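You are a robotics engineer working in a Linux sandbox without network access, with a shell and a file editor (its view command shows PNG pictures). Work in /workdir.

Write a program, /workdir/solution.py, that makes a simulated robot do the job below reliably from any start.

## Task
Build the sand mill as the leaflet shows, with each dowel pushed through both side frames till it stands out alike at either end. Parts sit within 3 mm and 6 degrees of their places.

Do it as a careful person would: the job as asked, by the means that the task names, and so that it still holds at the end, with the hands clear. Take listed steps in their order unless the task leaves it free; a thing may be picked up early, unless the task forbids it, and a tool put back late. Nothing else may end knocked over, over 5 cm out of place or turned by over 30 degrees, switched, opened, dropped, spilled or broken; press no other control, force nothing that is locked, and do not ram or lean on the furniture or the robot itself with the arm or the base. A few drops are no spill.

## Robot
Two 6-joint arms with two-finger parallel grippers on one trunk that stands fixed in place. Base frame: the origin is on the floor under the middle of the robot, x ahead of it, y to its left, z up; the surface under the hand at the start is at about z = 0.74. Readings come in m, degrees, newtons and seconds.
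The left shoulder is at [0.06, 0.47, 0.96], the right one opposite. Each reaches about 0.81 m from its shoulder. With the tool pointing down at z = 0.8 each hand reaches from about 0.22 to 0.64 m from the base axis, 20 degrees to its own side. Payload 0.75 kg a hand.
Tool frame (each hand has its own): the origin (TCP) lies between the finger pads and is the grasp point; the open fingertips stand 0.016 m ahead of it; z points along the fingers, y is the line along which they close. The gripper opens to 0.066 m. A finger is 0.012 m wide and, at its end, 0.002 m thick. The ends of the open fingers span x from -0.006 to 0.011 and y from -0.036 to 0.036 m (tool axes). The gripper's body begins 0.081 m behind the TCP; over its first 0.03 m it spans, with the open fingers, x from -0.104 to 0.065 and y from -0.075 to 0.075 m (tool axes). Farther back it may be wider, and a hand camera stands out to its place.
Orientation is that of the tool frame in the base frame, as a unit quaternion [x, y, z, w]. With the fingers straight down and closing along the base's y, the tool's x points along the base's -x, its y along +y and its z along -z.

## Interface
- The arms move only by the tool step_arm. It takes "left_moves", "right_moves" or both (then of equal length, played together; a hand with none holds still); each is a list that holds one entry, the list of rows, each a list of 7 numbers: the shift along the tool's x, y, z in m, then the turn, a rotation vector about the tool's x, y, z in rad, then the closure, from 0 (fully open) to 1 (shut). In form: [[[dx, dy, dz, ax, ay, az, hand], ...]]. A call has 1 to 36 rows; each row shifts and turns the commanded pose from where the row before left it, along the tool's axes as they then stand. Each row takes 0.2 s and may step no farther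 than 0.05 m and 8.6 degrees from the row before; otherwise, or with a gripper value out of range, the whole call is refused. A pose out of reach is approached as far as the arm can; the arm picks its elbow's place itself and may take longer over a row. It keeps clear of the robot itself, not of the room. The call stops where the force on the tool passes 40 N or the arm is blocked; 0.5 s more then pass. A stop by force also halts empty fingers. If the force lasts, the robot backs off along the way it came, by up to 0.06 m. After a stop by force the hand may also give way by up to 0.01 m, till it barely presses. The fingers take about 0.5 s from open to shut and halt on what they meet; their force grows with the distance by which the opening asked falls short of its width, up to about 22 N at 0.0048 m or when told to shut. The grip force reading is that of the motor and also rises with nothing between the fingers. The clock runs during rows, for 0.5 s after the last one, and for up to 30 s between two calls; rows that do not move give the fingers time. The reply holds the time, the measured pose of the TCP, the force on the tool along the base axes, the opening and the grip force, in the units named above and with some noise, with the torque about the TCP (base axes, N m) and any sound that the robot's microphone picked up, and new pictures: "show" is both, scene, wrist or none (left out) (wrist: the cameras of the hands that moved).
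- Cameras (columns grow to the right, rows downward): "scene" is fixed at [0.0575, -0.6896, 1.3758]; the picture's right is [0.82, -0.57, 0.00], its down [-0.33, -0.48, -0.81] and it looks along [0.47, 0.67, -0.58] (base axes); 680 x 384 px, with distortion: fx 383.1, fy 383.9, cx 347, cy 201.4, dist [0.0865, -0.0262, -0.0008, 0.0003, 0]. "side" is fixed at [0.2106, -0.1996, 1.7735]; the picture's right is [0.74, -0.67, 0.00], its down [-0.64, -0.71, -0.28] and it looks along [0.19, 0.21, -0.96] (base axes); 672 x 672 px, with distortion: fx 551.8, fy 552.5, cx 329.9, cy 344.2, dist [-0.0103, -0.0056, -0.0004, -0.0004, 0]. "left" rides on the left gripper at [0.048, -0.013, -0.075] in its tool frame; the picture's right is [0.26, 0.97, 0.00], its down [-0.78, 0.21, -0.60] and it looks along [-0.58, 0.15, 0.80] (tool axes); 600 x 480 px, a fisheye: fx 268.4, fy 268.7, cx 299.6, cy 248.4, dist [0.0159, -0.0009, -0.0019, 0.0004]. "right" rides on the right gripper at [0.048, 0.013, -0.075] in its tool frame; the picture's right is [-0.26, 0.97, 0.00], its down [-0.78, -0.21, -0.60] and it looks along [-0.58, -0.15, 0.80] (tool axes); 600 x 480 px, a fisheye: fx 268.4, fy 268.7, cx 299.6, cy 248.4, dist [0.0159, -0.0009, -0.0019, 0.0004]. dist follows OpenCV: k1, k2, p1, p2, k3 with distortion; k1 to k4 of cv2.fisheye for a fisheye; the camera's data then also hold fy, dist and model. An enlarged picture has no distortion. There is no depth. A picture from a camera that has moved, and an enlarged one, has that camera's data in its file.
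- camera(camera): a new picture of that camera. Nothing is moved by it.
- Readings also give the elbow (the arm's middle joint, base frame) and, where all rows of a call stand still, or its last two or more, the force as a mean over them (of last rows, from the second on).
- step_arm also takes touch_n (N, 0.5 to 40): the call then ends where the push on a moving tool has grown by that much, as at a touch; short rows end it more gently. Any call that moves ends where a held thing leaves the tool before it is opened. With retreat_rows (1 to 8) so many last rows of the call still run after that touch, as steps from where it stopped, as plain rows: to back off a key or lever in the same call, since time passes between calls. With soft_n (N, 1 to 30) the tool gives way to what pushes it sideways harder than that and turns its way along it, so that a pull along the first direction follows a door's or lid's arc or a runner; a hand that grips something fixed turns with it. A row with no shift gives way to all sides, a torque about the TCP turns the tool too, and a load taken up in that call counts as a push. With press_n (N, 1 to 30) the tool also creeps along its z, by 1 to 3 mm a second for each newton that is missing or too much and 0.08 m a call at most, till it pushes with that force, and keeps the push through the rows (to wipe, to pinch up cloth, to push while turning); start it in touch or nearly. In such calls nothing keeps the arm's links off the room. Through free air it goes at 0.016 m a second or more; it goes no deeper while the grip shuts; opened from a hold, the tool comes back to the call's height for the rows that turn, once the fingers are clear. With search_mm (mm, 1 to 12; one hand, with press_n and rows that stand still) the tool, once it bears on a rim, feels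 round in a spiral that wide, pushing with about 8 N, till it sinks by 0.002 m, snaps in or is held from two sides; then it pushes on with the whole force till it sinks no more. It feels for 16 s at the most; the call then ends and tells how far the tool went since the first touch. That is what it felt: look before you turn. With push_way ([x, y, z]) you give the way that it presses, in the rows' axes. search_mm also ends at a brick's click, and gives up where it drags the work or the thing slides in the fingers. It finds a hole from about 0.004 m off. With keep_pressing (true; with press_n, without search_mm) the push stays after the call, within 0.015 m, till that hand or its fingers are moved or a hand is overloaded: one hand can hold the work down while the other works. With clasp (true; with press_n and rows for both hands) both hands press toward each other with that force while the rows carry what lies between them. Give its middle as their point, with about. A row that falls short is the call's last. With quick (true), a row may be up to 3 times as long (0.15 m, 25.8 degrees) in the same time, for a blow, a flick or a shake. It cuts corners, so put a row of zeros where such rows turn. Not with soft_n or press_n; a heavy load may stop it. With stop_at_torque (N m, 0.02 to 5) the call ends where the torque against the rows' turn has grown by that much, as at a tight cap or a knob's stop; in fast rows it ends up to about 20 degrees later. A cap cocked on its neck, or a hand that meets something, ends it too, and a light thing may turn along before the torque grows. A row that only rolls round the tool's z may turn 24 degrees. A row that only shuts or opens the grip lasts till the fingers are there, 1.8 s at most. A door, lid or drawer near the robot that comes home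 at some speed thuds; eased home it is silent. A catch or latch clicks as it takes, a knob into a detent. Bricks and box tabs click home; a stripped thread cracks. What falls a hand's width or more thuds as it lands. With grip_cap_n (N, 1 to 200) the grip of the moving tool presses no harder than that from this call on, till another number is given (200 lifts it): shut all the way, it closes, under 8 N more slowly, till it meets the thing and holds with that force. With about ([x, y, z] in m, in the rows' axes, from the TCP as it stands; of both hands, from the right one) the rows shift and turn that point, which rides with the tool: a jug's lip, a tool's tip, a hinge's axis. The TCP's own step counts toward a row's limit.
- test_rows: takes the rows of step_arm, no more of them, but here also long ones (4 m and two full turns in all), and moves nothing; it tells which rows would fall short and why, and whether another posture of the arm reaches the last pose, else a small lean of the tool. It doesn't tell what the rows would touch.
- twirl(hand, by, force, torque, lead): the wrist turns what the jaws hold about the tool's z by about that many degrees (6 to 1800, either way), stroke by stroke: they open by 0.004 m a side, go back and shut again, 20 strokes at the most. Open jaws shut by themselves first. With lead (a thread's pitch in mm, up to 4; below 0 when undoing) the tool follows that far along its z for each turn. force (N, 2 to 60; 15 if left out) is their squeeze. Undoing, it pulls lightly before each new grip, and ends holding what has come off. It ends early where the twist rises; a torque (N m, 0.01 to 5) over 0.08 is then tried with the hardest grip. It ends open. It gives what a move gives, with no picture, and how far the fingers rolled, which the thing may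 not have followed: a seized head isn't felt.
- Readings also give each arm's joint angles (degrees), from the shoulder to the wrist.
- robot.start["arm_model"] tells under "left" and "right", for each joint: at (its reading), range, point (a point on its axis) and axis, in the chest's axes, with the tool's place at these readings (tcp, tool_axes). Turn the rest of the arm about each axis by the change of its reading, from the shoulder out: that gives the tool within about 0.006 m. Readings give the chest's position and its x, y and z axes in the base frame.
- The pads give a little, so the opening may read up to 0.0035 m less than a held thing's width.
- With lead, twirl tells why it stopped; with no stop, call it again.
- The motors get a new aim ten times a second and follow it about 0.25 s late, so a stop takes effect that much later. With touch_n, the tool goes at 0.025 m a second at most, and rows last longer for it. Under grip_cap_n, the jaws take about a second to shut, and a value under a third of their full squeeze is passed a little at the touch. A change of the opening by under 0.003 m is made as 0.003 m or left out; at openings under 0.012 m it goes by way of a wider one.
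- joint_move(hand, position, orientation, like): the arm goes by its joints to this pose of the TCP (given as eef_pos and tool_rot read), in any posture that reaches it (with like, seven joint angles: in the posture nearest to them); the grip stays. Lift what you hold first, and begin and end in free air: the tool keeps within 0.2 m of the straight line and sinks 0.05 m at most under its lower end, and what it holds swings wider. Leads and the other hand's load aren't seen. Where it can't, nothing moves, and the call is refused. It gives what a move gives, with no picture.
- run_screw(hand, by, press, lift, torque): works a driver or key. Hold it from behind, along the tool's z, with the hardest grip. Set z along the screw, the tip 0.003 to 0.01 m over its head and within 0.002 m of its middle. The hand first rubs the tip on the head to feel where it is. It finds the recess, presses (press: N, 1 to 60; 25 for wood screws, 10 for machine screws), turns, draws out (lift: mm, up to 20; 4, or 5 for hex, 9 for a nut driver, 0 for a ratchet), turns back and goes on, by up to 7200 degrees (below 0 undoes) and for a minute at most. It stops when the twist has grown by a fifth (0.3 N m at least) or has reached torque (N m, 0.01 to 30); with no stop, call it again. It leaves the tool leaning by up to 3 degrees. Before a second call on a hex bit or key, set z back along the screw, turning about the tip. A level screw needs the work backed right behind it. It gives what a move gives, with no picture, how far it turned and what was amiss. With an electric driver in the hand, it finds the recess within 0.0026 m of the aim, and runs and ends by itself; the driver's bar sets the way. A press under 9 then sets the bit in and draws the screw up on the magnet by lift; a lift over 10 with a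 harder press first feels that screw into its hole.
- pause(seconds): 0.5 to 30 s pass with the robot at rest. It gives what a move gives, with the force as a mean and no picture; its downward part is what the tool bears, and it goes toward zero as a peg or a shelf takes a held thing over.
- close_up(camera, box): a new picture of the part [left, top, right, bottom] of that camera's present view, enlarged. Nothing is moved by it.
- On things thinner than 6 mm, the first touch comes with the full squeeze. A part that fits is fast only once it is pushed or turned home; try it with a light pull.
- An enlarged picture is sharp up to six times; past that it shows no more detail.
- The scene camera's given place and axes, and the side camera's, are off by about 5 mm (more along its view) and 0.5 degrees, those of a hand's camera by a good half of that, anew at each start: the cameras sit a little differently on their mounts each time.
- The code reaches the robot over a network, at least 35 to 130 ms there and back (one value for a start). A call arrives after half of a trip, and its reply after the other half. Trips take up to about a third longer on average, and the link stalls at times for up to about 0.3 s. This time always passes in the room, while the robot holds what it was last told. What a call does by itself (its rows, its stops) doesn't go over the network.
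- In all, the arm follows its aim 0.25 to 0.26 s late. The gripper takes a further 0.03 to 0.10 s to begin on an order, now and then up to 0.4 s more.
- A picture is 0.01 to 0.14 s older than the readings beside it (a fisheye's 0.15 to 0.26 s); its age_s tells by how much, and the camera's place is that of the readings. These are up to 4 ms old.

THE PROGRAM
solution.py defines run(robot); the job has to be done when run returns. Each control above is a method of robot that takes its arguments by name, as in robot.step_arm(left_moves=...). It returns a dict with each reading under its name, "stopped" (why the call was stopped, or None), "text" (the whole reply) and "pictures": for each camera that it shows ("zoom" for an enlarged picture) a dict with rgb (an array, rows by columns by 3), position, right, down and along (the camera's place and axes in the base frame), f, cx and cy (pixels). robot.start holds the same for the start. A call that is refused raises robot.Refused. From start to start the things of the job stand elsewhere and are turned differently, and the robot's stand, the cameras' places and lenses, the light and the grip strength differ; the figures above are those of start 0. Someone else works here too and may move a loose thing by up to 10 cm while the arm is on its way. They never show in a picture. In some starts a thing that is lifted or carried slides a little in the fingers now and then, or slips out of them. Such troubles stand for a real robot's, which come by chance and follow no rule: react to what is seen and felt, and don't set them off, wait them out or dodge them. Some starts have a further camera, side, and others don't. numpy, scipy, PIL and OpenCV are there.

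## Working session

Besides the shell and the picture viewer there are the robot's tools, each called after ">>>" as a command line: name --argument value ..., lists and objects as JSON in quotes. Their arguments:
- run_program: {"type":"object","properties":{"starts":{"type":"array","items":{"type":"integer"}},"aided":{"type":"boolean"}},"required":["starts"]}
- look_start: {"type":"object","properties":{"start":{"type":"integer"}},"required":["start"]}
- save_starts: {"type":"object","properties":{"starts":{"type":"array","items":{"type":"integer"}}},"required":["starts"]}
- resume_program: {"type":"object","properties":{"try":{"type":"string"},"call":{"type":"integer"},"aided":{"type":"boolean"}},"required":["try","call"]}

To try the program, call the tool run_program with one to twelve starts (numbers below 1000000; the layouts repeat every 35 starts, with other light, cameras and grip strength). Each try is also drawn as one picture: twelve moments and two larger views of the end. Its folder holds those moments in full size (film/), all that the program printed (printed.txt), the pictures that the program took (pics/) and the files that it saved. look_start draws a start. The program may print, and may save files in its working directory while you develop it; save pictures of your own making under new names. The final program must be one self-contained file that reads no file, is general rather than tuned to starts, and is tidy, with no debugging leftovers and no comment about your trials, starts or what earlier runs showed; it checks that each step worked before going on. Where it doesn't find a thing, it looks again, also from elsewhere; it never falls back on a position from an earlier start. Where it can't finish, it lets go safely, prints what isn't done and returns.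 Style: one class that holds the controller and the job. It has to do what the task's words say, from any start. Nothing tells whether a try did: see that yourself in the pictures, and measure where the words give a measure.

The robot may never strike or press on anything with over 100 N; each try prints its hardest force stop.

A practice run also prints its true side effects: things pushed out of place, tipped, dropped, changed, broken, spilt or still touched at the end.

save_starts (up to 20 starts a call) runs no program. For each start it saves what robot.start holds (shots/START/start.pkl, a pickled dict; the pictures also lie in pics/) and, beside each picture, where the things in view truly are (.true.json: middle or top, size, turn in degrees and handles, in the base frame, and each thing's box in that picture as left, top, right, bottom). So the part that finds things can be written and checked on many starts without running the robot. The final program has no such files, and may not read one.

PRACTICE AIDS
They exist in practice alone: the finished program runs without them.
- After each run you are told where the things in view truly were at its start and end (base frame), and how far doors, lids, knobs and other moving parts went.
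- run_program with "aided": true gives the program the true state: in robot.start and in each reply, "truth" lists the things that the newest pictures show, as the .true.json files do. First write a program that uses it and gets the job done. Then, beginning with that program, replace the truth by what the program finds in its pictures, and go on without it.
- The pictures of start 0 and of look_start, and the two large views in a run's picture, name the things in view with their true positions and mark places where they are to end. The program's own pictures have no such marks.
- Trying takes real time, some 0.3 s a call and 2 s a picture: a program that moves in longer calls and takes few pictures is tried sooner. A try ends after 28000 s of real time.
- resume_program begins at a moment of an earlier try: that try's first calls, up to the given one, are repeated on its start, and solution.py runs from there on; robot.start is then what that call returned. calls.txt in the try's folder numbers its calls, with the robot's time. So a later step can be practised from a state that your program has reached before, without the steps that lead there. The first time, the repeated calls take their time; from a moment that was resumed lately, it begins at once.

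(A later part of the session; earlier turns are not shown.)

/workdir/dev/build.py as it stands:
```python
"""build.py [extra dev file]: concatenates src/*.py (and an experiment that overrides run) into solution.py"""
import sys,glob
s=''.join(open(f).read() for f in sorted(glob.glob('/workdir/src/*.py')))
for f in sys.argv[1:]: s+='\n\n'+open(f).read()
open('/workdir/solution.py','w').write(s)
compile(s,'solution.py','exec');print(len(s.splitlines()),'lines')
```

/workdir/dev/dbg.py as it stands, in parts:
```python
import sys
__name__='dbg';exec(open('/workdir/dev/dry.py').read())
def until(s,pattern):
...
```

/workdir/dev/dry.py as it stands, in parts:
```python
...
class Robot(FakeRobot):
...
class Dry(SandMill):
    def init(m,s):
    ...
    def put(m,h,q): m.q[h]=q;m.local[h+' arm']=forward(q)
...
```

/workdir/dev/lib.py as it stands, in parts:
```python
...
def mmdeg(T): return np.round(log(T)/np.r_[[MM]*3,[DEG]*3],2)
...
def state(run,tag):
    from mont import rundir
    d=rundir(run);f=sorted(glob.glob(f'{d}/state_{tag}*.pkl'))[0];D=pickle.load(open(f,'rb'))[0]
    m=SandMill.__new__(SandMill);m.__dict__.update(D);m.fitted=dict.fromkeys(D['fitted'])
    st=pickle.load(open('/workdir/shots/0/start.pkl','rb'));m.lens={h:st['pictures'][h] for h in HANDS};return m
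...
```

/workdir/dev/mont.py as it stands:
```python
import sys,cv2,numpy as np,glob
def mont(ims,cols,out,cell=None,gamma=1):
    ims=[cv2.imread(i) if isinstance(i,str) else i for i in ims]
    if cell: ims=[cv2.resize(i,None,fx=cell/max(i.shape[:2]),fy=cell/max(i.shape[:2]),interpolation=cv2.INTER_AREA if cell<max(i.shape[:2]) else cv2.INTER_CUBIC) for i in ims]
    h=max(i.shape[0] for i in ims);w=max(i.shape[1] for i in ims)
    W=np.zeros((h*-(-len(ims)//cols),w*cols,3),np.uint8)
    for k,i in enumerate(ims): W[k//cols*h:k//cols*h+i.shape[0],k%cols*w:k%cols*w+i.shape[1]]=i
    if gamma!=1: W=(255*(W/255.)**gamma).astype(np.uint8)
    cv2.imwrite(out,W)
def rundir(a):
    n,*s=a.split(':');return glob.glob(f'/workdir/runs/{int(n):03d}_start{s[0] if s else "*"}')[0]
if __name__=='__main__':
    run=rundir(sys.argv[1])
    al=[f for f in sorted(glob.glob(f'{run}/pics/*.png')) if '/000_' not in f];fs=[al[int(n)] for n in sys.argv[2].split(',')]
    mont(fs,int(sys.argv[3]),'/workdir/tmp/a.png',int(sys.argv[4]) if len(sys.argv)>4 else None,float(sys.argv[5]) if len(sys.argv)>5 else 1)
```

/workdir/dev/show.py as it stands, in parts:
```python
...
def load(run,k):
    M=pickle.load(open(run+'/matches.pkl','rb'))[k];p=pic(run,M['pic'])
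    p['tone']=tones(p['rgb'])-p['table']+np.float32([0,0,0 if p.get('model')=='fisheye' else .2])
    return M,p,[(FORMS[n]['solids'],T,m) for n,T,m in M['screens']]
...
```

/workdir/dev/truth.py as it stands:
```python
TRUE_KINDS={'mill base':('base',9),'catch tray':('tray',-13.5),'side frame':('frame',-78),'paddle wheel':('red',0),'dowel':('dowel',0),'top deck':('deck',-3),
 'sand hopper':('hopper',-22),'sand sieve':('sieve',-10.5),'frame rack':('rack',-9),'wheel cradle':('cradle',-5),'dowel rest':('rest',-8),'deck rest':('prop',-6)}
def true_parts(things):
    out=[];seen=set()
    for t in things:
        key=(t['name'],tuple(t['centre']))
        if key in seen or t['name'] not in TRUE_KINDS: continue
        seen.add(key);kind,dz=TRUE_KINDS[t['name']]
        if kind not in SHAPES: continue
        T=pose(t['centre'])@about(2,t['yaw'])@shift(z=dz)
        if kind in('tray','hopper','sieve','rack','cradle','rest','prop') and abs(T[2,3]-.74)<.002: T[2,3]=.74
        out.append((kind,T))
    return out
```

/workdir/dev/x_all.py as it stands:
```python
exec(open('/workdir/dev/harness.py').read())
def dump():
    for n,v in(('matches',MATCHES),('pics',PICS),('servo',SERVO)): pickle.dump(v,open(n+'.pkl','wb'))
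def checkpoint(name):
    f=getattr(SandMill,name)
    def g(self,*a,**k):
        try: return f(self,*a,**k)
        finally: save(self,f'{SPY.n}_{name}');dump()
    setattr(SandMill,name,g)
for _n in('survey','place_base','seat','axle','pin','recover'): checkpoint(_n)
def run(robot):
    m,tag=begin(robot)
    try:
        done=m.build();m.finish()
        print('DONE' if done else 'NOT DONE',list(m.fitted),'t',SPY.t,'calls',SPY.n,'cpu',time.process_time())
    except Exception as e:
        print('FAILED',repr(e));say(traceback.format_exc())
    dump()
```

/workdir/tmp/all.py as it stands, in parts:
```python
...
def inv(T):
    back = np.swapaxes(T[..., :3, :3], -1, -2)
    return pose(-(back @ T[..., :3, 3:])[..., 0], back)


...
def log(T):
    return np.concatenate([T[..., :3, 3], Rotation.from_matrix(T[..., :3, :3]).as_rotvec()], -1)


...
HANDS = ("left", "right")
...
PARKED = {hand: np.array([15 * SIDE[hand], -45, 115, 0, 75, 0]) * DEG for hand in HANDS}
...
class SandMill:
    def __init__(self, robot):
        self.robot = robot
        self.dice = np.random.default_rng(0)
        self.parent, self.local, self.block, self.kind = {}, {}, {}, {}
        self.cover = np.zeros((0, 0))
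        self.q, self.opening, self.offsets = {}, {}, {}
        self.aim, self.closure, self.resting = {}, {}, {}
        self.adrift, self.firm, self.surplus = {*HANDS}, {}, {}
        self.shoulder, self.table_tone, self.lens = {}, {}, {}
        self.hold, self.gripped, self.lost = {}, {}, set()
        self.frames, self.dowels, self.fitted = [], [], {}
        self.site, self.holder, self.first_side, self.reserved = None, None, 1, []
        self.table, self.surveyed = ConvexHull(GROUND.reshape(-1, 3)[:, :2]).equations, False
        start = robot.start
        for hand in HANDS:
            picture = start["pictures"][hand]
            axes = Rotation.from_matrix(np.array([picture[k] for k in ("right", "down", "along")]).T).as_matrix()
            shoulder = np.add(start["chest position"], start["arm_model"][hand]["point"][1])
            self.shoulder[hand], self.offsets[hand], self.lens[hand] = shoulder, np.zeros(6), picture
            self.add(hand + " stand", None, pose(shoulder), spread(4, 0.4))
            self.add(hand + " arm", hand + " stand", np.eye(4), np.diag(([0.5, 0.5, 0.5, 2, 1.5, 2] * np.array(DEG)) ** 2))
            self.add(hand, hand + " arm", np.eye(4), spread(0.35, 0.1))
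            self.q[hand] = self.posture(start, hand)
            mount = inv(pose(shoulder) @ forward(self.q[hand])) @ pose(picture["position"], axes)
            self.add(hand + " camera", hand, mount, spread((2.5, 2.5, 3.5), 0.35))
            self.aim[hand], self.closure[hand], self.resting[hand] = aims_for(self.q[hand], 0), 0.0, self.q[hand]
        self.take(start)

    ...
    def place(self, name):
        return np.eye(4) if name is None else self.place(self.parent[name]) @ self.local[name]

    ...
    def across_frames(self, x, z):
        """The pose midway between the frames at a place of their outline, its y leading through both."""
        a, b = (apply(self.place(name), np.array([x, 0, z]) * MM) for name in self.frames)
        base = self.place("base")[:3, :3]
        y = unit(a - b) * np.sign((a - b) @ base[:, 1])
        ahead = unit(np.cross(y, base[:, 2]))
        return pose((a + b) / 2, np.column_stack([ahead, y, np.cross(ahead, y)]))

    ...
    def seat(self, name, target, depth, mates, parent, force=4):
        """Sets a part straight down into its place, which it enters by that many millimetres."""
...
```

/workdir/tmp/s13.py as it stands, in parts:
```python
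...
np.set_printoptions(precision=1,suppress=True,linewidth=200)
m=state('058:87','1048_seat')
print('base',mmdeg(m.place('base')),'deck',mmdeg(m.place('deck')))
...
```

```bash
cd /workdir && export OMP_NUM_THREADS=1 OPENBLAS_NUM_THREADS=1 && cat dev/lib.py | head -40; cat > tmp/s21.py <<'EOF'
__name__='x'
exec(open('/workdir/dev/dry.py').read())
s=state('058:87','1048_seat')
m=Dry(Robot(pickle.load(open('/workdir/shots/17/start.pkl','rb'))));m.init(17)
for k in('parent','local','block','kind','cover','frames','dowels','site','holder','first_side','reserved','table','offsets'): setattr(m,k,getattr(s,k))
m.offsets={h:np.zeros(6) for h in HANDS}
for h in HANDS: m.put(h,PARKED[h])
m.fitted={k:(lambda k=k:m.place(k)) for k in s.fitted}
print(list(m.fitted),m.parent['deck'],m.site is not None)
m.seat("deck", lambda: m.across_frames(0, 140), 27, m.frames, "base")
print(m.notes,mmdeg(inv(m.place('base'))@m.place('deck')))
EOF
python3 tmp/s21.py
```

```text
import sys,glob,pickle,time
sys.path.insert(0,'/workdir/dev');sys.path.insert(0,'/workdir')
open('/workdir/tmp/all.py','w').write(''.join(open(_f).read() for _f in sorted(glob.glob('/workdir/src/*.py'))))
exec(compile(open('/workdir/tmp/all.py').read(),'/workdir/tmp/all.py','exec'))
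np.set_printoptions(precision=4,suppress=True,linewidth=200)
from mont import mont
def cam_T(p): return pose(p['position'],Rotation.from_matrix(np.array([p['right'],p['down'],p['along']]).T).as_matrix())
def mmdeg(T): return np.round(log(T)/np.r_[[MM]*3,[DEG]*3],2)
def draw(pic,items,scale=2,crop=True):
    im=cv2.resize(pic['rgb'][:,:,::-1],None,fx=scale,fy=scale,interpolation=cv2.INTER_CUBIC);al=[]
    for sh,T,hide in items:
        m=marks(pic,sh,T,hide,10000)
        if m is None: continue
        for u,n in zip(m['pixel'],m['normal']):
            c=(u+.5)*scale-.5;t=np.array([-n[1],n[0]])*2
            cv2.line(im,tuple(((c-t)*16).astype(int)),tuple(((c+t)*16).astype(int)),(255,0,255) if scale>2 else (0,255,0),1 if scale>2 else 2,cv2.LINE_AA,4);al.append(c)
    if crop and al:
        a=np.maximum(np.min(al,0)-30,0).astype(int);b=(np.max(al,0)+30).astype(int);im=im[a[1]:b[1],a[0]:b[0]]
    return im
exec(open('/workdir/dev/truth.py').read())
from tools_layout import things as layout_things
class FakeRobot:
    def __init__(s,start): s.start=start
def set_q(m,q,opening):
    for h in HANDS:
        block=m.block[h];keep=np.exp(-np.abs(q[h]-m.q[h]).sum()/0.8)
        m.cover[block]*=keep;m.cover[:,block]*=keep
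        m.loosen(h,(1-keep**2)*spread(.35,.1)+spread(.05,.015));m.local[h]=exp(keep*log(m.local[h]))
        m.local[h+' arm']=forward(q[h]+m.offsets[h]);m.q[h]=q[h];m.opening[h]=opening[h]
def fake(s):
    m=SandMill(FakeRobot(pickle.load(open(f'/workdir/shots/{s}/start.pkl','rb'))));n={}
    for kind,T in true_parts(layout_things(s)):
        n[kind]=n.get(kind,0)+1
        m.add(kind+(f' {n[kind]}' if kind in('frame','dowel','red') else ''),None,T,spread(.5,.5),kind)
    return m
def state(run,tag):
    from mont import rundir
    d=rundir(run);f=sorted(glob.glob(f'{d}/state_{tag}*.pkl'))[0];D=pickle.load(open(f,'rb'))[0]
    m=SandMill.__new__(SandMill);m.__dict__.update(D);m.fitted=dict.fromkeys(D['fitted'])
    st=pickle.load(open('/workdir/shots/0/start.pkl','rb'));m.lens={h:st['pictures'][h] for h in HANDS};return m
['tray', 'frame 1', 'frame 2', 'dowel 1', 'yellow', 'dowel 2', 'red'] None True
['aside:deck', 'deck#51', 'deck#64', '>de82'] [ -0.3   0.7 140.2  -0.3  -0.    0.1]
```

```bash
cd /workdir && export OMP_NUM_THREADS=1 OPENBLAS_NUM_THREADS=1 && rm -rf src_bak_2045 && cp -r src src_bak_2045 && python3 dev/build.py dev/x_all.py && (nohup nice -n 19 python3 dev/dry.py $(seq 35 69) > tmp/dry_all.txt 2>&1 &)
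```

```text
2868 lines
```

>>> run_program --starts '[91,92,93,94,95,96,97,98]' --aided true

```text
start 91: the program ran to its end; ended at 1687 s after 1157 calls; force stops 0; side effects: none; picture: runs/067_start91/film.png
truly, at the start (base frame, m): mill base middle [0.398, 0.152, 0.749], turned 84.0 degrees; catch tray middle [0.366, -0.048, 0.753], turned -54.0 degrees; side frame middle [0.586, 0.254, 0.836], turned -85.0 degrees; side frame middle [0.532, 0.249, 0.836], turned -85.0 degrees; paddle wheel middle [0.417, -0.461, 0.768], turned 22.0 degrees; paddle wheel middle [0.483, -0.069, 0.768], turned 114.0 degrees; dowel middle [0.322, -0.208, 0.755], turned -77.0 degrees; dowel middle [0.332, -0.251, 0.755], turned -77.0 degrees; dowel middle [0.341, -0.294, 0.755], turned -77.0 degrees; dowel middle [0.351, -0.337, 0.755], turned -77.0 degrees; top deck middle [0.559, -0.298, 0.755], turned -98.0 degrees; sand hopper middle [0.368, 0.381, 0.762], turned -175.0 degrees; sand sieve middle [0.578, -0.068, 0.75], turned 57.0 degrees; dowel rest middle [0.337, -0.272, 0.748], turned -77.0 degrees; frame rack middle [0.559, 0.251, 0.749], turned -85.0 degrees; wheel cradle middle [0.455, -0.32, 0.745], turned -90.0 degrees
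truly, at the end (base frame, m): mill base middle [0.376, 0.108, 0.749], turned 0.0 degrees; catch tray middle [0.377, 0.108, 0.759], turned 180.0 degrees; side frame middle [0.376, 0.083, 0.836], turned 180.0 degrees; side frame middle [0.376, 0.133, 0.836], turned 180.0 degrees; paddle wheel middle [0.353, 0.11, 0.811], turned 180.0 degrees; paddle wheel middle [0.402, 0.109, 0.851], turned 0.0 degrees; dowel middle [0.352, 0.109, 0.812], turned 180.0 degrees; dowel middle [0.402, 0.109, 0.852], turned 180.0 degrees; dowel middle [0.302, 0.108, 0.909], turned 180.0 degrees; dowel middle [0.45, 0.109, 0.909], turned 180.0 degrees; top deck middle [0.376, 0.108, 0.901], turned -180.0 degrees; sand hopper middle [0.391, 0.108, 0.912], turned 5.0 degrees; sand sieve middle [0.391, 0.109, 0.937], turned 98.0 degrees
Setback: the tray doesn't sit in its place
DONE ['tray', 'frame 1', 'frame 2', 'dowel 4', 'yellow', 'dowel 3', 'red', 'deck', 'dowel 2', 'dowel 1', 'hopper', 'sieve'] t 1687.1 calls 1157 cpu 145.310392916

start 92: the program ran to its end; ended at 1404 s after 987 calls; force stops 0; side effects: none; picture: runs/067_start92/film.png
truly, at the start (base frame, m): mill base middle [0.506, -0.006, 0.749], turned -157.0 degrees; catch tray middle [0.353, 0.166, 0.753], turned -108.0 degrees; side frame middle [0.555, 0.293, 0.836], turned -117.0 degrees; side frame middle [0.507, 0.318, 0.836], turned -117.0 degrees; paddle wheel middle [0.633, -0.182, 0.768], turned 167.0 degrees; paddle wheel middle [0.411, -0.128, 0.769], turned 85.0 degrees; dowel middle [0.268, -0.233, 0.755], turned -92.0 degrees; dowel middle [0.266, -0.277, 0.755], turned -92.0 degrees; dowel middle [0.265, -0.321, 0.755], turned -92.0 degrees; dowel middle [0.264, -0.365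, 0.755], turned -92.0 degrees; top deck middle [0.53, -0.249, 0.755], turned -91.0 degrees; sand hopper middle [0.286, -0.077, 0.762], turned -26.0 degrees; sand sieve middle [0.29, 0.39, 0.75], turned -64.0 degrees; wheel cradle middle [0.403, -0.244, 0.745], turned -82.0 degrees; dowel rest middle [0.266, -0.298, 0.748], turned -92.0 degrees; deck rest middle [0.53, -0.249, 0.746], turned -91.0 degrees
truly, at the end (base frame, m): mill base middle [0.319, -0.01, 0.749], turned -165.0 degrees; catch tray middle [0.319, -0.01, 0.759], turned 15.0 degrees; side frame middle [0.326, -0.034, 0.836], turned -165.0 degrees; side frame middle [0.313, 0.014, 0.836], turned -164.0 degrees; paddle wheel middle [0.296, -0.018, 0.811], turned -165.0 degrees; paddle wheel middle [0.345, -0.005, 0.851], turned -165.0 degrees; dowel middle [0.296, -0.016, 0.812], turned -165.0 degrees; dowel middle [0.344, -0.003, 0.852], turned 15.0 degrees; dowel middle [0.248, -0.029, 0.909], turned -165.0 degrees; dowel middle [0.391, 0.009, 0.909], turned -165.0 degrees; top deck middle [0.319, -0.01, 0.901], turned -165.0 degrees; sand hopper middle [0.332, -0.006, 0.912], turned -26.0 degrees; sand sieve middle [0.332, -0.006, 0.937], turned 32.0 degrees
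Setback: the arm stopped in row 8 (right hand): the held thing left the tool; the commanded pose is now the measured one
DONE ['tray', 'frame 2', 'frame 1', 'dowel 4', 'yellow', 'dowel 3', 'red', 'deck', 'dowel 2', 'dowel 1', 'hopper', 'sieve'] t 1403.5 calls 987 cpu 121.601234666

start 93: the program ran to its end; ended at 1748 s after 1165 calls; force stops 0; side effects: none; picture: runs/067_start93/film.png
truly, at the start (base frame, m): mill base middle [0.469, -0.034, 0.749], turned -96.0 degrees; catch tray middle [0.621, 0.108, 0.753], turned 51.0 degrees; side frame middle [0.495, 0.238, 0.836], turned -86.0 degrees; side frame middle [0.441, 0.234, 0.836], turned -86.0 degrees; paddle wheel middle [0.608, -0.04, 0.768], turned -21.0 degrees; paddle wheel middle [0.585, -0.153, 0.768], turned 14.0 degrees; dowel middle [0.359, -0.212, 0.755], turned -104.0 degrees; dowel middle [0.348, -0.255, 0.755], turned -104.0 degrees; dowel middle [0.338, -0.298, 0.755], turned -104.0 degrees; dowel middle [0.328, -0.34, 0.755], turned -104.0 degrees; top deck middle [0.558, -0.368, 0.755], turned -86.0 degrees; sand hopper middle [0.345, 0.343, 0.762], turned 12.0 degrees; sand sieve middle [0.35, -0.114, 0.75], turned -11.0 degrees; wheel cradle middle [0.455, -0.32, 0.745], turned -90.0 degrees; dowel rest middle [0.343, -0.276, 0.748], turned -104.0 degrees; deck rest middle [0.558, -0.368, 0.746], turned -86.0 degrees
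truly, at the end (base frame, m): mill base middle [0.37, -0.074, 0.749], turned -14.0 degrees; catch tray middle [0.37, -0.073, 0.759], turned -14.0 degrees; side frame middle [0.365, -0.098, 0.836], turned -14.0 degrees; side frame middle [0.377, -0.05, 0.836], turned -14.0 degrees; paddle wheel middle [0.393, -0.081, 0.811], turned -14.0 degrees; paddle wheel middle [0.345, -0.069, 0.851], turned -14.0 degrees; dowel middle [0.394, -0.08, 0.812], turned 166.0 degrees; dowel middle [0.345, -0.067, 0.852], turned -14.0 degrees; dowel middle [0.443, -0.091, 0.909], turned 166.0 degrees; dowel middle [0.299, -0.056, 0.909], turned 166.0 degrees; top deck middle [0.37, -0.074, 0.901], turned -14.0 degrees; sand hopper middle [0.357, -0.07, 0.912], turned 43.0 degrees; sand sieve middle [0.357, -0.07, 0.937], turned -60.0 degrees
Setback: the arm stopped in row 10 (right hand): the held thing left the tool; the commanded pose is now the measured one
DONE ['tray', 'frame 1', 'frame 2', 'dowel 4', 'yellow', 'dowel 3', 'red', 'deck', 'dowel 2', 'dowel 1', 'hopper', 'sieve'] t 1748.4 calls 1165 cpu 153.981262349

start 94: the program ran to its end; ended at 1583 s after 1152 calls; force stops 0; side effects: none; picture: runs/067_start94/film.png
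truly, at the start (base frame, m): mill base middle [0.424, 0.116, 0.749], turned 80.0 degrees; catch tray middle [0.3, 0.058, 0.753], turned -102.0 degrees; side frame middle [0.66, 0.351, 0.836], turned -80.0 degrees; side frame middle [0.607, 0.342, 0.836], turned -80.0 degrees; paddle wheel middle [0.453, -0.335, 0.768], turned -94.0 degrees; paddle wheel middle [0.445, -0.063, 0.768], turned 146.0 degrees; dowel middle [0.334, -0.131, 0.755], turned -86.0 degrees; dowel middle [0.337, -0.175, 0.755], turned -86.0 degrees; dowel middle [0.341, -0.219, 0.755], turned -86.0 degrees; dowel middle [0.344, -0.263, 0.755], turned -86.0 degrees; top deck middle [0.561, -0.188, 0.755], turned -93.0 degrees; sand hopper middle [0.567, 0.122, 0.762], turned -107.0 degrees; sand sieve middle [0.308, 0.313, 0.75], turned -37.0 degrees; dowel rest middle [0.339, -0.197, 0.748], turned -86.0 degrees; wheel cradle middle [0.455, -0.17, 0.745], turned -90.0 degrees; deck rest middle [0.561, -0.188, 0.746], turned -93.0 degrees
truly, at the end (base frame, m): mill base middle [0.367, 0.085, 0.749], turned -1.0 degrees; catch tray middle [0.368, 0.085, 0.759], turned 179.0 degrees; side frame middle [0.367, 0.06, 0.836], turned -1.0 degrees; side frame middle [0.368, 0.11, 0.836], turned -1.0 degrees; paddle wheel middle [0.391, 0.086, 0.811], turned -1.0 degrees; paddle wheel middle [0.341, 0.087, 0.851], turned 179.0 degrees; dowel middle [0.391, 0.085, 0.812], turned 179.0 degrees; dowel middle [0.341, 0.085, 0.852], turned 179.0 degrees; dowel middle [0.441, 0.083, 0.909], turned -1.0 degrees; dowel middle [0.293, 0.086, 0.909], turned -1.0 degrees; top deck middle [0.367, 0.085, 0.901], turned -1.0 degrees; sand hopper middle [0.353, 0.085, 0.912], turned -73.0 degrees; sand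 sieve middle [0.354, 0.084, 0.937], turned 157.0 degrees
DONE ['tray', 'frame 1', 'frame 2', 'dowel 4', 'yellow', 'dowel 3', 'red', 'deck', 'dowel 2', 'dowel 1', 'hopper', 'sieve'] t 1582.9 calls 1152 cpu 151.439510629

start 95: the program ran to its end; ended at 1669 s after 1159 calls; force stops 0; side effects: none; picture: runs/067_start95/film.png
truly, at the start (base frame, m): mill base middle [0.384, 0.073, 0.749], turned -91.0 degrees; catch tray middle [0.254, 0.306, 0.753], turned 84.0 degrees; side frame middle [0.552, 0.352, 0.836], turned -114.0 degrees; side frame middle [0.502, 0.374, 0.836], turned -114.0 degrees; paddle wheel middle [0.536, 0.034, 0.768], turned -172.0 degrees; paddle wheel middle [0.263, -0.037, 0.768], turned -41.0 degrees; dowel middle [0.3, -0.143, 0.755], turned -90.0 degrees; dowel middle [0.301, -0.187, 0.755], turned -90.0 degrees; dowel middle [0.301, -0.231, 0.755], turned -90.0 degrees; dowel middle [0.301, -0.275, 0.755], turned -90.0 degrees; top deck middle [0.563, -0.247, 0.755], turned -65.0 degrees; sand hopper middle [0.274, 0.197, 0.762], turned 4.0 degrees; sand sieve middle [0.379, 0.298, 0.75], turned 48.0 degrees; dowel rest middle [0.301, -0.208, 0.748], turned -90.0 degrees; frame rack middle [0.527, 0.363, 0.749], turned -114.0 degrees; wheel cradle middle [0.405, -0.22, 0.745], turned -90.0 degrees
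truly, at the end (base frame, m): mill base middle [0.318, 0.06, 0.749], turned -164.0 degrees; catch tray middle [0.318, 0.06, 0.759], turned -165.0 degrees; side frame middle [0.324, 0.036, 0.836], turned 15.0 degrees; side frame middle [0.311, 0.084, 0.836], turned 16.0 degrees; paddle wheel middle [0.34, 0.067, 0.811], turned -165.0 degrees; paddle wheel middle [0.293, 0.053, 0.851], turned 14.0 degrees; dowel middle [0.341, 0.066, 0.812], turned -165.0 degrees; dowel middle [0.293, 0.052, 0.852], turned -165.0 degrees; dowel middle [0.389, 0.08, 0.909], turned 15.0 degrees; dowel middle [0.246, 0.04, 0.909], turned 16.0 degrees; top deck middle [0.318, 0.06, 0.901], turned 15.0 degrees; sand hopper middle [0.305, 0.056, 0.912], turned -101.0 degrees; sand sieve middle [0.305, 0.056, 0.937], turned 152.0 degrees
Setback: the red isn't where it was
Setback: the arm stopped in row 10 (left hand): the held thing left the tool; the commanded pose is now the measured one
Setback: the red didn't stay where it was put
Setback: the arm stopped in row 8 (left hand): the held thing left the tool; the commanded pose is now the measured one
DONE ['tray', 'frame 1', 'frame 2', 'dowel 1', 'yellow', 'dowel 2', 'red', 'deck', 'dowel 3', 'dowel 4', 'hopper', 'sieve'] t 1669.1 calls 1159 cpu 192.681398782

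start 96: the program ran to its end; ended at 2251 s after 1644 calls; force stops 0; side effects: none; picture: runs/067_start96/film.png
truly, at the start (base frame, m): mill base middle [0.457, 0.046, 0.749], turned 99.0 degrees; catch tray middle [0.271, 0.216, 0.753], turned -100.0 degrees; side frame middle [0.428, 0.337, 0.836], turned -85.0 degrees; side frame middle [0.375, 0.332, 0.836], turned -85.0 degrees; paddle wheel middle [0.3, -0.049, 0.768], turned 137.0 degrees; paddle wheel middle [0.45, -0.139, 0.768], turned -83.0 degrees; dowel middle [0.23, -0.187, 0.755], turned -81.0 degrees; dowel middle [0.237, -0.23, 0.755], turned -81.0 degrees; dowel middle [0.244, -0.274, 0.755], turned -81.0 degrees; dowel middle [0.25, -0.317, 0.755], turned -81.0 degrees; top deck middle [0.449, -0.301, 0.755], turned -95.0 degrees; sand hopper middle [0.209, 0.135, 0.762], turned 13.0 degrees; sand sieve middle [0.295, 0.076, 0.75], turned 9.0 degrees; wheel cradle middle [0.355, -0.27, 0.745], turned -90.0 degrees; deck rest middle [0.449, -0.301, 0.746], turned -95.0 degrees; dowel rest middle [0.24, -0.251, 0.748], turned -81.0 degrees
truly, at the end (base frame, m): mill base middle [0.305, -0.024, 0.749], turned -10.0 degrees; catch tray middle [0.305, -0.025, 0.759], turned -10.0 degrees; side frame middle [0.3, -0.049, 0.836], turned 170.0 degrees; side frame middle [0.31, 0.0, 0.836], turned 170.0 degrees; paddle wheel middle [0.282, -0.019, 0.811], turned -11.0 degrees; paddle wheel middle [0.331, -0.028, 0.851], turned -11.0 degrees; dowel middle [0.281, -0.021, 0.812], turned 169.0 degrees; dowel middle [0.331, -0.028, 0.852], turned 169.0 degrees; dowel middle [0.232, -0.01, 0.909], turned 169.0 degrees; dowel middle [0.378, -0.038, 0.909], turned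 -11.0 degrees; top deck middle [0.305, -0.024, 0.901], turned 170.0 degrees; sand hopper middle [0.213, 0.134, 0.762], turned 10.0 degrees; sand sieve middle [0.46, 0.107, 0.75], turned -6.0 degrees
Setback: the arm stopped in row 9 (right hand): the held thing left the tool; the commanded pose is now the measured one
Setback: the arm stopped in row 10 (right hand): the held thing left the tool; the commanded pose is now the measured one
Setback: the left arm fell short
Setback: the left arm fell short
Setback: the left arm fell short
Setback: the arm stopped in row 7 (left hand): the held thing left the tool; the commanded pose is now the measured one
Setback: the left arm fell short
Setback: the left arm fell short
Setback: the left arm fell short
Setback: the left arm fell short
NOT DONE ['tray', 'frame 1', 'frame 2', 'dowel 4', 'yellow', 'dowel 3', 'red', 'deck', 'dowel 2', 'dowel 1'] t 2250.8 calls 1644 cpu 219.386588861

start 97: the program ran to its end; ended at 1604 s after 1206 calls; force stops 0; side effects: none; picture: runs/067_start97/film.png
truly, at the start (base frame, m): mill base middle [0.388, 0.041, 0.749], turned -34.0 degrees; catch tray middle [0.58, 0.092, 0.753], turned 115.0 degrees; side frame middle [0.426, 0.378, 0.836], turned -91.0 degrees; side frame middle [0.372, 0.378, 0.836], turned -91.0 degrees; paddle wheel middle [0.568, -0.051, 0.768], turned -156.0 degrees; paddle wheel middle [0.41, -0.369, 0.768], turned 149.0 degrees; dowel middle [0.279, -0.184, 0.755], turned -83.0 degrees; dowel middle [0.284, -0.228, 0.755], turned -83.0 degrees; dowel middle [0.289, -0.272, 0.755], turned -83.0 degrees; dowel middle [0.294, -0.315, 0.755], turned -83.0 degrees; top deck middle [0.529, -0.24, 0.755], turned -96.0 degrees; sand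 hopper middle [0.3, 0.417, 0.762], turned 86.0 degrees; sand sieve middle [0.357, 0.227, 0.75], turned 121.0 degrees; frame rack middle [0.399, 0.378, 0.749], turned -91.0 degrees; wheel cradle middle [0.405, -0.22, 0.745], turned -90.0 degrees; dowel rest middle [0.287, -0.249, 0.748], turned -83.0 degrees
truly, at the end (base frame, m): mill base middle [0.326, -0.036, 0.749], turned -2.0 degrees; catch tray middle [0.326, -0.037, 0.759], turned 178.0 degrees; side frame middle [0.326, -0.061, 0.836], turned -2.0 degrees; side frame middle [0.327, -0.012, 0.836], turned -2.0 degrees; paddle wheel middle [0.35, -0.037, 0.811], turned 178.0 degrees; paddle wheel middle [0.301, -0.037, 0.851], turned -2.0 degrees; dowel middle [0.35, -0.036, 0.812], turned -2.0 degrees; dowel middle [0.3, -0.036, 0.852], turned -2.0 degrees; dowel middle [0.4, -0.039, 0.909], turned -2.0 degrees; dowel middle [0.252, -0.035, 0.909], turned -2.0 degrees; top deck middle [0.326, -0.037, 0.901], turned -2.0 degrees; sand hopper middle [0.312, -0.036, 0.912], turned 154.0 degrees; sand sieve middle [0.312, -0.035, 0.937], turned 35.0 degrees
Setback: the arm stopped in row 6 (left hand): the held thing left the tool; the commanded pose is now the measured one
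Setback: the arm stopped in row 9 (right hand): the held thing left the tool; the commanded pose is now the measured one
DONE ['tray', 'frame 1', 'frame 2', 'dowel 4', 'yellow', 'dowel 3', 'red', 'deck', 'dowel 2', 'dowel 1', 'hopper', 'sieve'] t 1604.0 calls 1206 cpu 149.215092322

start 98: the program ran to its end; ended at 1873 s after 1235 calls; force stops 0; side effects: none; picture: runs/067_start98/film.png
truly, at the start (base frame, m): mill base middle [0.486, 0.05, 0.749], turned -83.0 degrees; catch tray middle [0.287, -0.001, 0.753], turned -66.0 degrees; side frame middle [0.545, 0.275, 0.836], turned -121.0 degrees; side frame middle [0.499, 0.303, 0.836], turned -121.0 degrees; paddle wheel middle [0.384, -0.142, 0.768], turned -3.0 degrees; paddle wheel middle [0.29, -0.114, 0.768], turned -25.0 degrees; dowel middle [0.278, -0.195, 0.755], turned -89.0 degrees; dowel middle [0.279, -0.239, 0.755], turned -89.0 degrees; dowel middle [0.279, -0.283, 0.755], turned -89.0 degrees; dowel middle [0.28, -0.327, 0.755], turned -89.0 degrees; top deck middle [0.52, -0.245, 0.755], turned -98.0 degrees; sand hopper middle [0.378, 0.291, 0.762], turned 73.0 degrees; sand sieve middle [0.273, 0.387, 0.75], turned 41.0 degrees; frame rack middle [0.522, 0.289, 0.749], turned -121.0 degrees; dowel rest middle [0.279, -0.26, 0.748], turned -89.0 degrees; wheel cradle middle [0.405, -0.27, 0.745], turned -90.0 degrees
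truly, at the end (base frame, m): mill base middle [0.397, 0.121, 0.749], turned 165.0 degrees; catch tray middle [0.397, 0.12, 0.759], turned -16.0 degrees; side frame middle [0.39, 0.096, 0.836], turned -16.0 degrees; side frame middle [0.403, 0.145, 0.836], turned -15.0 degrees; paddle wheel middle [0.42, 0.115, 0.811], turned -15.0 degrees; paddle wheel middle [0.372, 0.128, 0.851], turned -16.0 degrees; dowel middle [0.42, 0.114, 0.812], turned -15.0 degrees; dowel middle [0.372, 0.126, 0.852], turned -16.0 degrees; dowel middle [0.469, 0.102, 0.909], turned 164.0 degrees; dowel middle [0.326, 0.141, 0.909], turned 164.0 degrees; top deck middle [0.397, 0.12, 0.901], turned -16.0 degrees; sand hopper middle [0.383, 0.124, 0.912], turned 103.0 degrees; sand sieve middle [0.384, 0.123, 0.937], turned -135.0 degrees
Setback: the dowel 3 doesn't go home
DONE ['tray', 'frame 1', 'frame 2', 'dowel 1', 'yellow', 'dowel 2', 'red', 'deck', 'dowel 3', 'dowel 4', 'hopper', 'sieve'] t 1872.8 calls 1235 cpu 152.15820179
```

```bash
cd /workdir; ls runs/067_start96 | grep -v state_; cat tmp/dry_all.txt | cut -c1-250; grep -nE "SETBACK|short" runs/067_start96/log.txt | cut -c1-220 | head -40
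```

```text
calls.txt
film
film.png
log.txt
matches.pkl
pics
pics.pkl
printed.txt
servo.pkl
solution.py
35 ok r [355 -30   0] t933 laden679 risk869 cpu49 aside:tray BASE >do189 e65/114 >do113 e74/124 >do237 e82/101 >do146 e48/129
36 ok l [355 105 180] t1067 laden839 risk1016 cpu44 aside:tray aside:red BASE >do77 e92/109 >do114 e78/100 >de109 >do155 >do169 e72/115 >do78 >do107 e87/88
37 ok l [415  90 165] t1105 laden818 risk882 cpu65 aside:yellow BASE >do104 e80/107 >do116 e75/102 >de88 >do89 !!left arm finds no way@8 aside:dowel 3 >do129 >do101 e49/114 >do93 e97/95
38 ok r [363 -75  -1] t911 laden723 risk952 cpu42 aside:red frame 1#8 >do75 e74/103 >do87 e82/113 >do146 e79/91 >do182 e64/119
39 ok r [355 -30   0] t1009 laden703 risk873 cpu55 aside:tray aside:hopper aside:yellow BASE >do110 e66/115 >do116 e74/124 >do129 e66/101 >do165 e49/129
40 ok l [355 135 180] t1018 laden730 risk818 cpu56 aside:sieve aside:red BASE aside:yellow >ye134 >do135 e99/102 >do117 e87/95 >de124 >do112 e68/110 >do105 e104/88
41 ok r [355 -30   0] t973 laden735 risk903 cpu50 aside:yellow BASE >do180 e61/115 >do159 e70/124 >do103 e78/101 >do177 e43/130 !!left arm finds no way@10
42 ok l [325  30  15] t1063 laden803 risk973 cpu48 BASE aside:yellow >do186 e70/103 >do69 >do149 e70/113 >do183 >do132 e70/86 off:dowel 4 >do176 >do132 e59/122
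43 ok r [355 -60   0] t918 laden685 risk857 cpu44 aside:red BASE frame 1#8 >do133 e73/111 >do190 e78/119 >do175 e91/98 >do73 e58/124
44 ok r [355 -75   0] t944 laden703 risk895 cpu55 aside:tray BASE frame 1#8 >do190 e73/105 >do131 e81/115 >do127 e93/94 >do161 e63/121
45 ok r [ 340 -120  -15] t995 laden751 risk816 cpu81 aside:tray aside:red BASE tray#44 frame 2#8 frame 1#8 >do134 e90/86 >do136 e93/95 >do98 >do178 e36/135 !!right arm finds no way@9 >do111 e83/105 !!left arm finds no way@10
46 ok l [ 340  150 -150] t977 laden750 risk841 cpu66 aside:hopper BASE aside:yellow >do92 e102/81 >do80 !!right arm finds no way@5 e97/79 !!right arm finds no way@7 >do137 >do107 e88/82 >do98 e38/152
47 ok l [400 105  15] t1007 laden741 risk888 cpu41 aside:red BASE aside:yellow >ye86 >do118 e75/85 >do123 e81/84 >de127 >do141 e32/121 >do93 >do172 e65/96 off:hopper
48 ok l [370  90   0] t973 laden706 risk829 cpu57 BASE aside:yellow >do171 e76/100 aside:red >do113 e84/110 >de136 >do165 e96/88 >do130 e67/116
49 ok l [370  60  15] t1042 laden773 risk907 cpu50 aside:sieve aside:red BASE aside:yellow >do137 e72/86 >do121 >do132 e74/97 >de68 >do105 e43/126 >do184 off:dowel 4 >do138 e60/108
50 ok r [325 -30   0] t937 laden701 risk951 cpu48 aside:yellow BASE >do123 e72/119 >do73 e76/127 >do83 e72/106 >do79 e59/131 off:hopper
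51 ok r [325 -45 -15] t994 laden721 risk903 cpu57 aside:tray aside:yellow BASE >do137 e75/98 >do128 e77/110 >do124 e80/83 >do165 e66/120 off:hopper
52 ok l [355  60   0] t1080 laden813 risk930 cpu60 aside:tray aside:sieve BASE aside:yellow >ye159 >do168 e74/109 >do100 e79/117 deck#51 deck#59 >de233 >de278 >do106 >do158 e90/96 >do105 >do223 e59/122
53 ok r [ 355    0 -180] t989 laden734 risk954 cpu57 aside:tray aside:hopper BASE >do112 e66/124 >do124 e65/119 >do95 e56/132 >do189 e60/103 !!left arm finds no way@10
54 ok r [310 -45 165] t946 laden693 risk808 cpu62 aside:tray aside:hopper BASE frame 1#14 >do200 e83/112 >do155 e76/101 >do104 e62/122 >do121 e77/87
55 ok r [400 -75 -15] t1021 laden770 risk883 cpu47 aside:sieve aside:yellow BASE tray#42 >tr79 frame 1#8 >do152 e68/82 >do99 e72/86 >do159 >do200 e40/119 >do158 e54/99
56 ok l [355 105 180] t1011 laden794 risk757 cpu60 BASE >do77 >do172 e90/110 aside:red >do100 >do161 e78/101 >de155 >do83 >do179 e72/116 >do76 >do142 e94/90
57 ok r [325 -15  15] t1035 laden813 risk941 cpu58 aside:hopper BASE >do139 e66/133 >do117 e73/136 >do69 >do111 e47/92 >do139 >do169 e46/128
58 ok l [355  30   0] t1127 laden886 risk984 cpu58 BASE tray#38 aside:yellow >ye137 >do112 >do165 e68/114 aside:red >do137 >do234 e72/122 >do102 >do150 e84/101 >do145 >do83 e51/129
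59 ok l [370  90   0] t1079 laden810 risk958 cpu64 aside:tray aside:red BASE aside:yellow >do124 e74/101 >do99 e83/111 >de137 >do70 >do131 e97/89 >do105 >do115 e64/117
60 ok l [ 370  105 -150] t1000 laden788 risk811 cpu54 aside:yellow BASE >do136 e84/80 >do100 >do151 e78/77 !!right arm finds no way@7 >do97 >do140 e73/86 >do87 e59/140
61 ok r [295 -60 165] t992 laden738 risk903 cpu50 aside:yellow BASE frame 1#14 >do107 e89/115 >do91 e83/103 >do130 e72/124 >do69 e83/90
62 ok r [325 -45   0] t878 laden677 risk874 cpu43 BASE >do166 e72/117 >do114 e76/124 >do145 e72/104 >do111 e57/129 off:hopper
63 ok r [340   0 -15] t951 laden719 risk856 cpu57 aside:tray BASE >do108 e61/108 >do109 e65/122 >do79 e57/91 >do86 e47/127 !!left arm finds no way@10
64 ok l [355 105 180] t1003 laden740 risk915 cpu56 BASE aside:yellow >ye97 >do124 e94/109 aside:red >do150 e82/100 >de137 >do109 !!left arm finds no way@8 e74/115 >do98 e97/89
65 False l [385 120   0] t1162 laden639 risk683 cpu88 BASE aside:yellow >do95 e77/91 aside:red >do80 e85/101 aside:deck deck#53 deck#59 >de135 deck#51 >de163 !!deck is out of reach@7 aside:deck deck#50 aside:deck deck#50 aside:deck deck#50 aside:deck
66 ok l [430 135   0] t1040 laden762 risk803 cpu60 aside:tray BASE aside:yellow >do77 e75/87 aside:red >do108 e82/92 >de74 >do114 >do115 e101/92 >do74 >do178 e61/100
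67 ok r [325 -60   0] t919 laden678 risk818 cpu53 aside:yellow BASE >do111 e75/114 >do128 e81/123 >do108 e87/103 >do115 e66/128 !!left arm finds no way@10
68 ok l [415 165 -30] t1165 laden926 risk1029 cpu67 BASE aside:yellow >ye101 >do87 e80/94 aside:red >do83 >do139 e92/96 >de62 >do81 >do122 !!left arm finds no way@8 e119/97 >do76 >do101 off:dowel 4 e63/97
69 ok l [445 135   0] t1074 laden779 risk903 cpu60 aside:tray aside:red BASE aside:yellow >ye78 >do106 e69/92 >do107 e76/88 >de78 >do82 e96/87 >do100 e50/95
659:[303 486s] SETBACK ('the arm stopped in row 9 (right hand): the held thing left the tool; the commanded pose is now the measured one',) ['assemble', 'g', 'g', 'axle', 'g', 'go', 'travel', 'follow', 'send', 'send'] 
1656:[747 1169s] SETBACK ('the arm stopped in row 10 (right hand): the held thing left the tool; the commanded pose is now the measured one',) ['assemble', 'g', 'g', 'seat', 'g', 'go', 'travel', 'follow', 'send', 'send']
3231:[1400 1916s]   TEXT None left hand out of reach, approached as far as the arm can: row 1 (row 1: the arm would meet the robot's body; short by 0.003 m and 0.0 degrees)
3232:[1400 1916s]    short left [  1.69  -1.21 -20.26] [-58.01  21.21 116.29 -17.52  46.2  103.62]
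3233:[1402 1918s]   TEXT None left hand out of reach, approached as far as the arm can: row 1 (row 1: the arm would meet the robot's body; short by 0.004 m and 0.0 degrees)
3234:[1402 1918s]    short left [  1.99  -0.61 -20.24] [-58.03  21.2  116.29 -17.42  46.   103.59]
3236:[1402 1918s] SETBACK ('the left arm fell short',) ['assemble', 'g', 'g', 'seat', 'g', 'fetch', 'g', 'pick', 'g', 'grip', 'trim', 'trim', 'line', 'follow', 'follow'] 
3339:[1443 1965s]   TEXT None left hand out of reach, approached as far as the arm can: row 3 (row 3: the arm would meet the robot's body; short by 0.005 m and 0.0 degrees)
3340:[1443 1965s]    short left [-0.26 -1.35 -9.54] [-57.44  23.2  116.09 -18.3   44.47 -74.65]
3341:[1445 1967s]   TEXT None left hand out of reach, approached as far as the arm can: row 2 (row 2: the arm would meet the robot's body; short by 0.005 m and 0.0 degrees)
3342:[1445 1967s]    short left [-0.44 -3.29 -8.34] [-57.46  23.39 116.1  -18.56  43.77 -74.37]
3344:[1445 1967s] SETBACK ('the left arm fell short',) ['assemble', 'g', 'g', 'seat', 'g', 'fetch', 'g', 'pick', 'g', 'grip', 'trim', 'trim', 'line', 'follow', 'follow'] 
3394:[1467 2004s]   TEXT None left hand out of reach, approached as far as the arm can: row 3 (row 3: the arm would meet the robot's body; short by 0.005 m and 0.0 degrees)
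3395:[1467 2004s]    short left [-2.17 -0.79 -9.17] [-57.15  23.32 116.1  -18.29  44.58 -74.21]
3397:[1469 2006s]   TEXT None left hand out of reach, approached as far as the arm can: row 2 (row 2: the arm would meet the robot's body; short by 0.004 m and 0.0 degrees)
3398:[1469 2006s]    short left [-1.35 -2.44 -8.  ] [-57.4   23.44 116.13 -18.31  43.9  -74.26]
3400:[1469 2006s] SETBACK ('the left arm fell short',) ['assemble', 'g', 'g', 'seat', 'g', 'fetch', 'g', 'pick', 'g', 'grip', 'trim', 'trim', 'line', 'follow', 'follow'] 
3449:[1491 2042s]   TEXT None left hand out of reach, approached as far as the arm can: row 3 (row 3: the arm would meet the robot's body; short by 0.004 m and 0.0 degrees)
3450:[1491 2042s]    short left [-1.46 -1.76 -8.29] [-57.39  23.53 115.87 -18.08  44.49 -74.87]
3451:[1493 2044s]   TEXT None left hand out of reach, approached as far as the arm can: row 2 (row 2: the arm would meet the robot's body; short by 0.005 m and 0.0 degrees)
3457:[1498 2051s] SETBACK ('the arm stopped in row 7 (left hand): the held thing left the tool; the commanded pose is now the measured one',) ['assemble', 'g', 'g', 'seat', 'g', 'fetch', 'g', 'pick', 'line', 'follow', 's
3586:[1548 2110s]   TEXT None left hand out of reach, approached as far as the arm can: row 3 (row 3: the arm would meet the robot's body; short by 0.005 m and 0.0 degrees)
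3587:[1548 2110s]    short left [ -0.83  -0.55 -13.2 ] [-56.75  22.17 116.98 -18.74  43.25 -83.62]
3588:[1550 2112s]   TEXT None left hand out of reach, approached as far as the arm can: row 2 (row 2: the arm would meet the robot's body; short by 0.005 m and 0.0 degrees)
3589:[1550 2112s]    short left [ -0.45  -1.6  -13.2 ] [-56.7   22.18 116.99 -19.12  42.97 -83.24]
3591:[1550 2112s] SETBACK ('the left arm fell short',) ['assemble', 'g', 'g', 'seat', 'g', 'fetch', 'g', 'pick', 'g', 'grip', 'trim', 'trim', 'line', 'follow', 'follow'] 
3657:[1582 2155s]   TEXT None left hand out of reach, approached as far as the arm can: row 2 (row 2: the arm would meet the robot's body; short by 0.004 m and 0.0 degrees)
3658:[1582 2155s]    short left [ -0.29  -1.72 -15.57] [-56.63  21.83 117.02 -19.1   43.18 -83.12]
3659:[1584 2156s]   TEXT None left hand out of reach, approached as far as the arm can: row 2 (row 2: the arm would meet the robot's body; short by 0.005 m and 0.0 degrees)
3660:[1584 2156s]    short left [ -0.51  -2.25 -13.39] [-56.63  22.05 117.25 -19.48  42.41 -82.6 ]
3662:[1584 2156s] SETBACK ('the left arm fell short',) ['assemble', 'g', 'g', 'seat', 'g', 'fetch', 'g', 'pick', 'g', 'grip', 'trim', 'trim', 'line', 'follow', 'follow'] 
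3712:[1606 2194s]   TEXT None left hand out of reach, approached as far as the arm can: row 3 (row 3: the arm would meet the robot's body; short by 0.007 m and 0.0 degrees)
3713:[1606 2194s]    short left [ -1.04  -2.38 -12.97] [-56.74  22.22 117.01 -18.83  42.6  -83.45]
3714:[1608 2196s]   TEXT None left hand out of reach, approached as far as the arm can: row 2 (row 2: the arm would meet the robot's body; short by 0.004 m and 0.0 degrees)
3715:[1608 2196s]    short left [ -0.81  -3.41 -12.52] [-56.81  22.21 117.15 -18.95  42.01 -83.45]
3717:[1608 2196s] SETBACK ('the left arm fell short',) ['assemble', 'g', 'g', 'seat', 'g', 'fetch', 'g', 'pick', 'g', 'grip', 'trim', 'trim', 'line', 'follow', 'follow'] 
3783:[1638 2237s]   TEXT None left hand out of reach, approached as far as the arm can: row 2 (row 2: the arm would meet the robot's body; short by 0.005 m and 0.0 degrees)
3784:[1638 2237s]    short left [ -1.68   0.09 -15.37] [-56.59  21.7  117.31 -18.7   43.19 -83.29]
3785:[1640 2238s]   TEXT None left hand out of reach, approached as far as the arm can: row 2 (row 2: the arm would meet the robot's body; short by 0.005 m and 0.0 degrees)
3786:[1640 2238s]    short left [ -0.94  -1.27 -15.03] [-56.72  21.72 117.33 -18.81  42.7  -83.33]
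```

```bash
cd /workdir && cat > dev/feeds.py <<'EOF'
import sys,re,glob
for d in sorted(glob.glob(f'/workdir/runs/{sys.argv[1]}_start*')):
    out=[];cur=None
    for l in open(d+'/log.txt'):
        w=l.split()
        if len(w)>2 and w[2] in('push_home','pull_out'): cur=[w[2][:4],0,0,0];out.append(cur)
        if ' FED ' in l and cur:
            cur[1 if ' w None' not in l else 2]+=1;cur[3]=max(cur[3],int(w[3]))
    L=open(d+'/log.txt').read()
    print(d[-8:],' '.join(f"{c[0] if c[0]=='pull' else ''}{c[1]}+{c[2]}(s{c[3]})" for c in out),'nudges',L.count('] nudge '),'braces',L.count('] brace '),'enter',L.count('ENTERED'),'short',L.count(' short '))
EOF
python3 dev/feeds.py 067; python3 dev/feeds.py 054
```

```text
_start91 13+5(s0) 13+5(s0) 0+16(s0) 0+15(s0) nudges 3 braces 5 enter 4 short 0
_start92 9+4(s0) 13+4(s0) 0+17(s0) 0+14(s0) nudges 2 braces 4 enter 4 short 0
_start93 14+4(s1) 13+4(s1) 0+16(s1) 0+15(s0) nudges 2 braces 4 enter 4 short 0
_start94 13+5(s0) 22+4(s4) 0+17(s0) 0+19(s0) nudges 3 braces 5 enter 4 short 0
_start95 12+6(s1) 13+6(s0) 0+15(s0) 0+16(s0) nudges 2 braces 4 enter 4 short 0
_start96 11+5(s0) 12+6(s1) 0+14(s0) 0+16(s0) nudges 6 braces 12 enter 4 short 31
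_start97 21+5(s4) 12+4(s0) 0+15(s0) 0+17(s0) nudges 5 braces 7 enter 4 short 0
_start98 22+5(s2) 12+3(s1) 0+37(s14) 0+17(s0) nudges 2 braces 5 enter 4 short 0
_start69 17+0(s1) 22+0(s5) 26+0(s2) 31+0(s11) nudges 6 braces 9 enter 4 short 1
_start70 17+0(s9) 13+0(s2) 19+0(s1) 15+0(s0) 15+0(s0) nudges 3 braces 5 enter 4 short 2
_start71 20+0(s1) 17+0(s0) 12+0(s0) 17+0(s1) nudges 2 braces 5 enter 4 short 0
_start72 17+0(s0) 22+0(s2) 25+0(s5) 17+0(s0) nudges 3 braces 5 enter 4 short 0
_start74 18+0(s1) 17+0(s2) 15+0(s0) 13+0(s0) nudges 4 braces 6 enter 4 short 0
_start75 16+0(s1) 15+0(s1) 15+0(s0) 18+0(s1) nudges 4 braces 6 enter 5 short 0
_start76  nudges 0 braces 0 enter 0 short 0
_start77 17+0(s0) 49+0(s11) 9+0(s2) 17+0(s0) 16+0(s0) nudges 3 braces 6 enter 4 short 1
```

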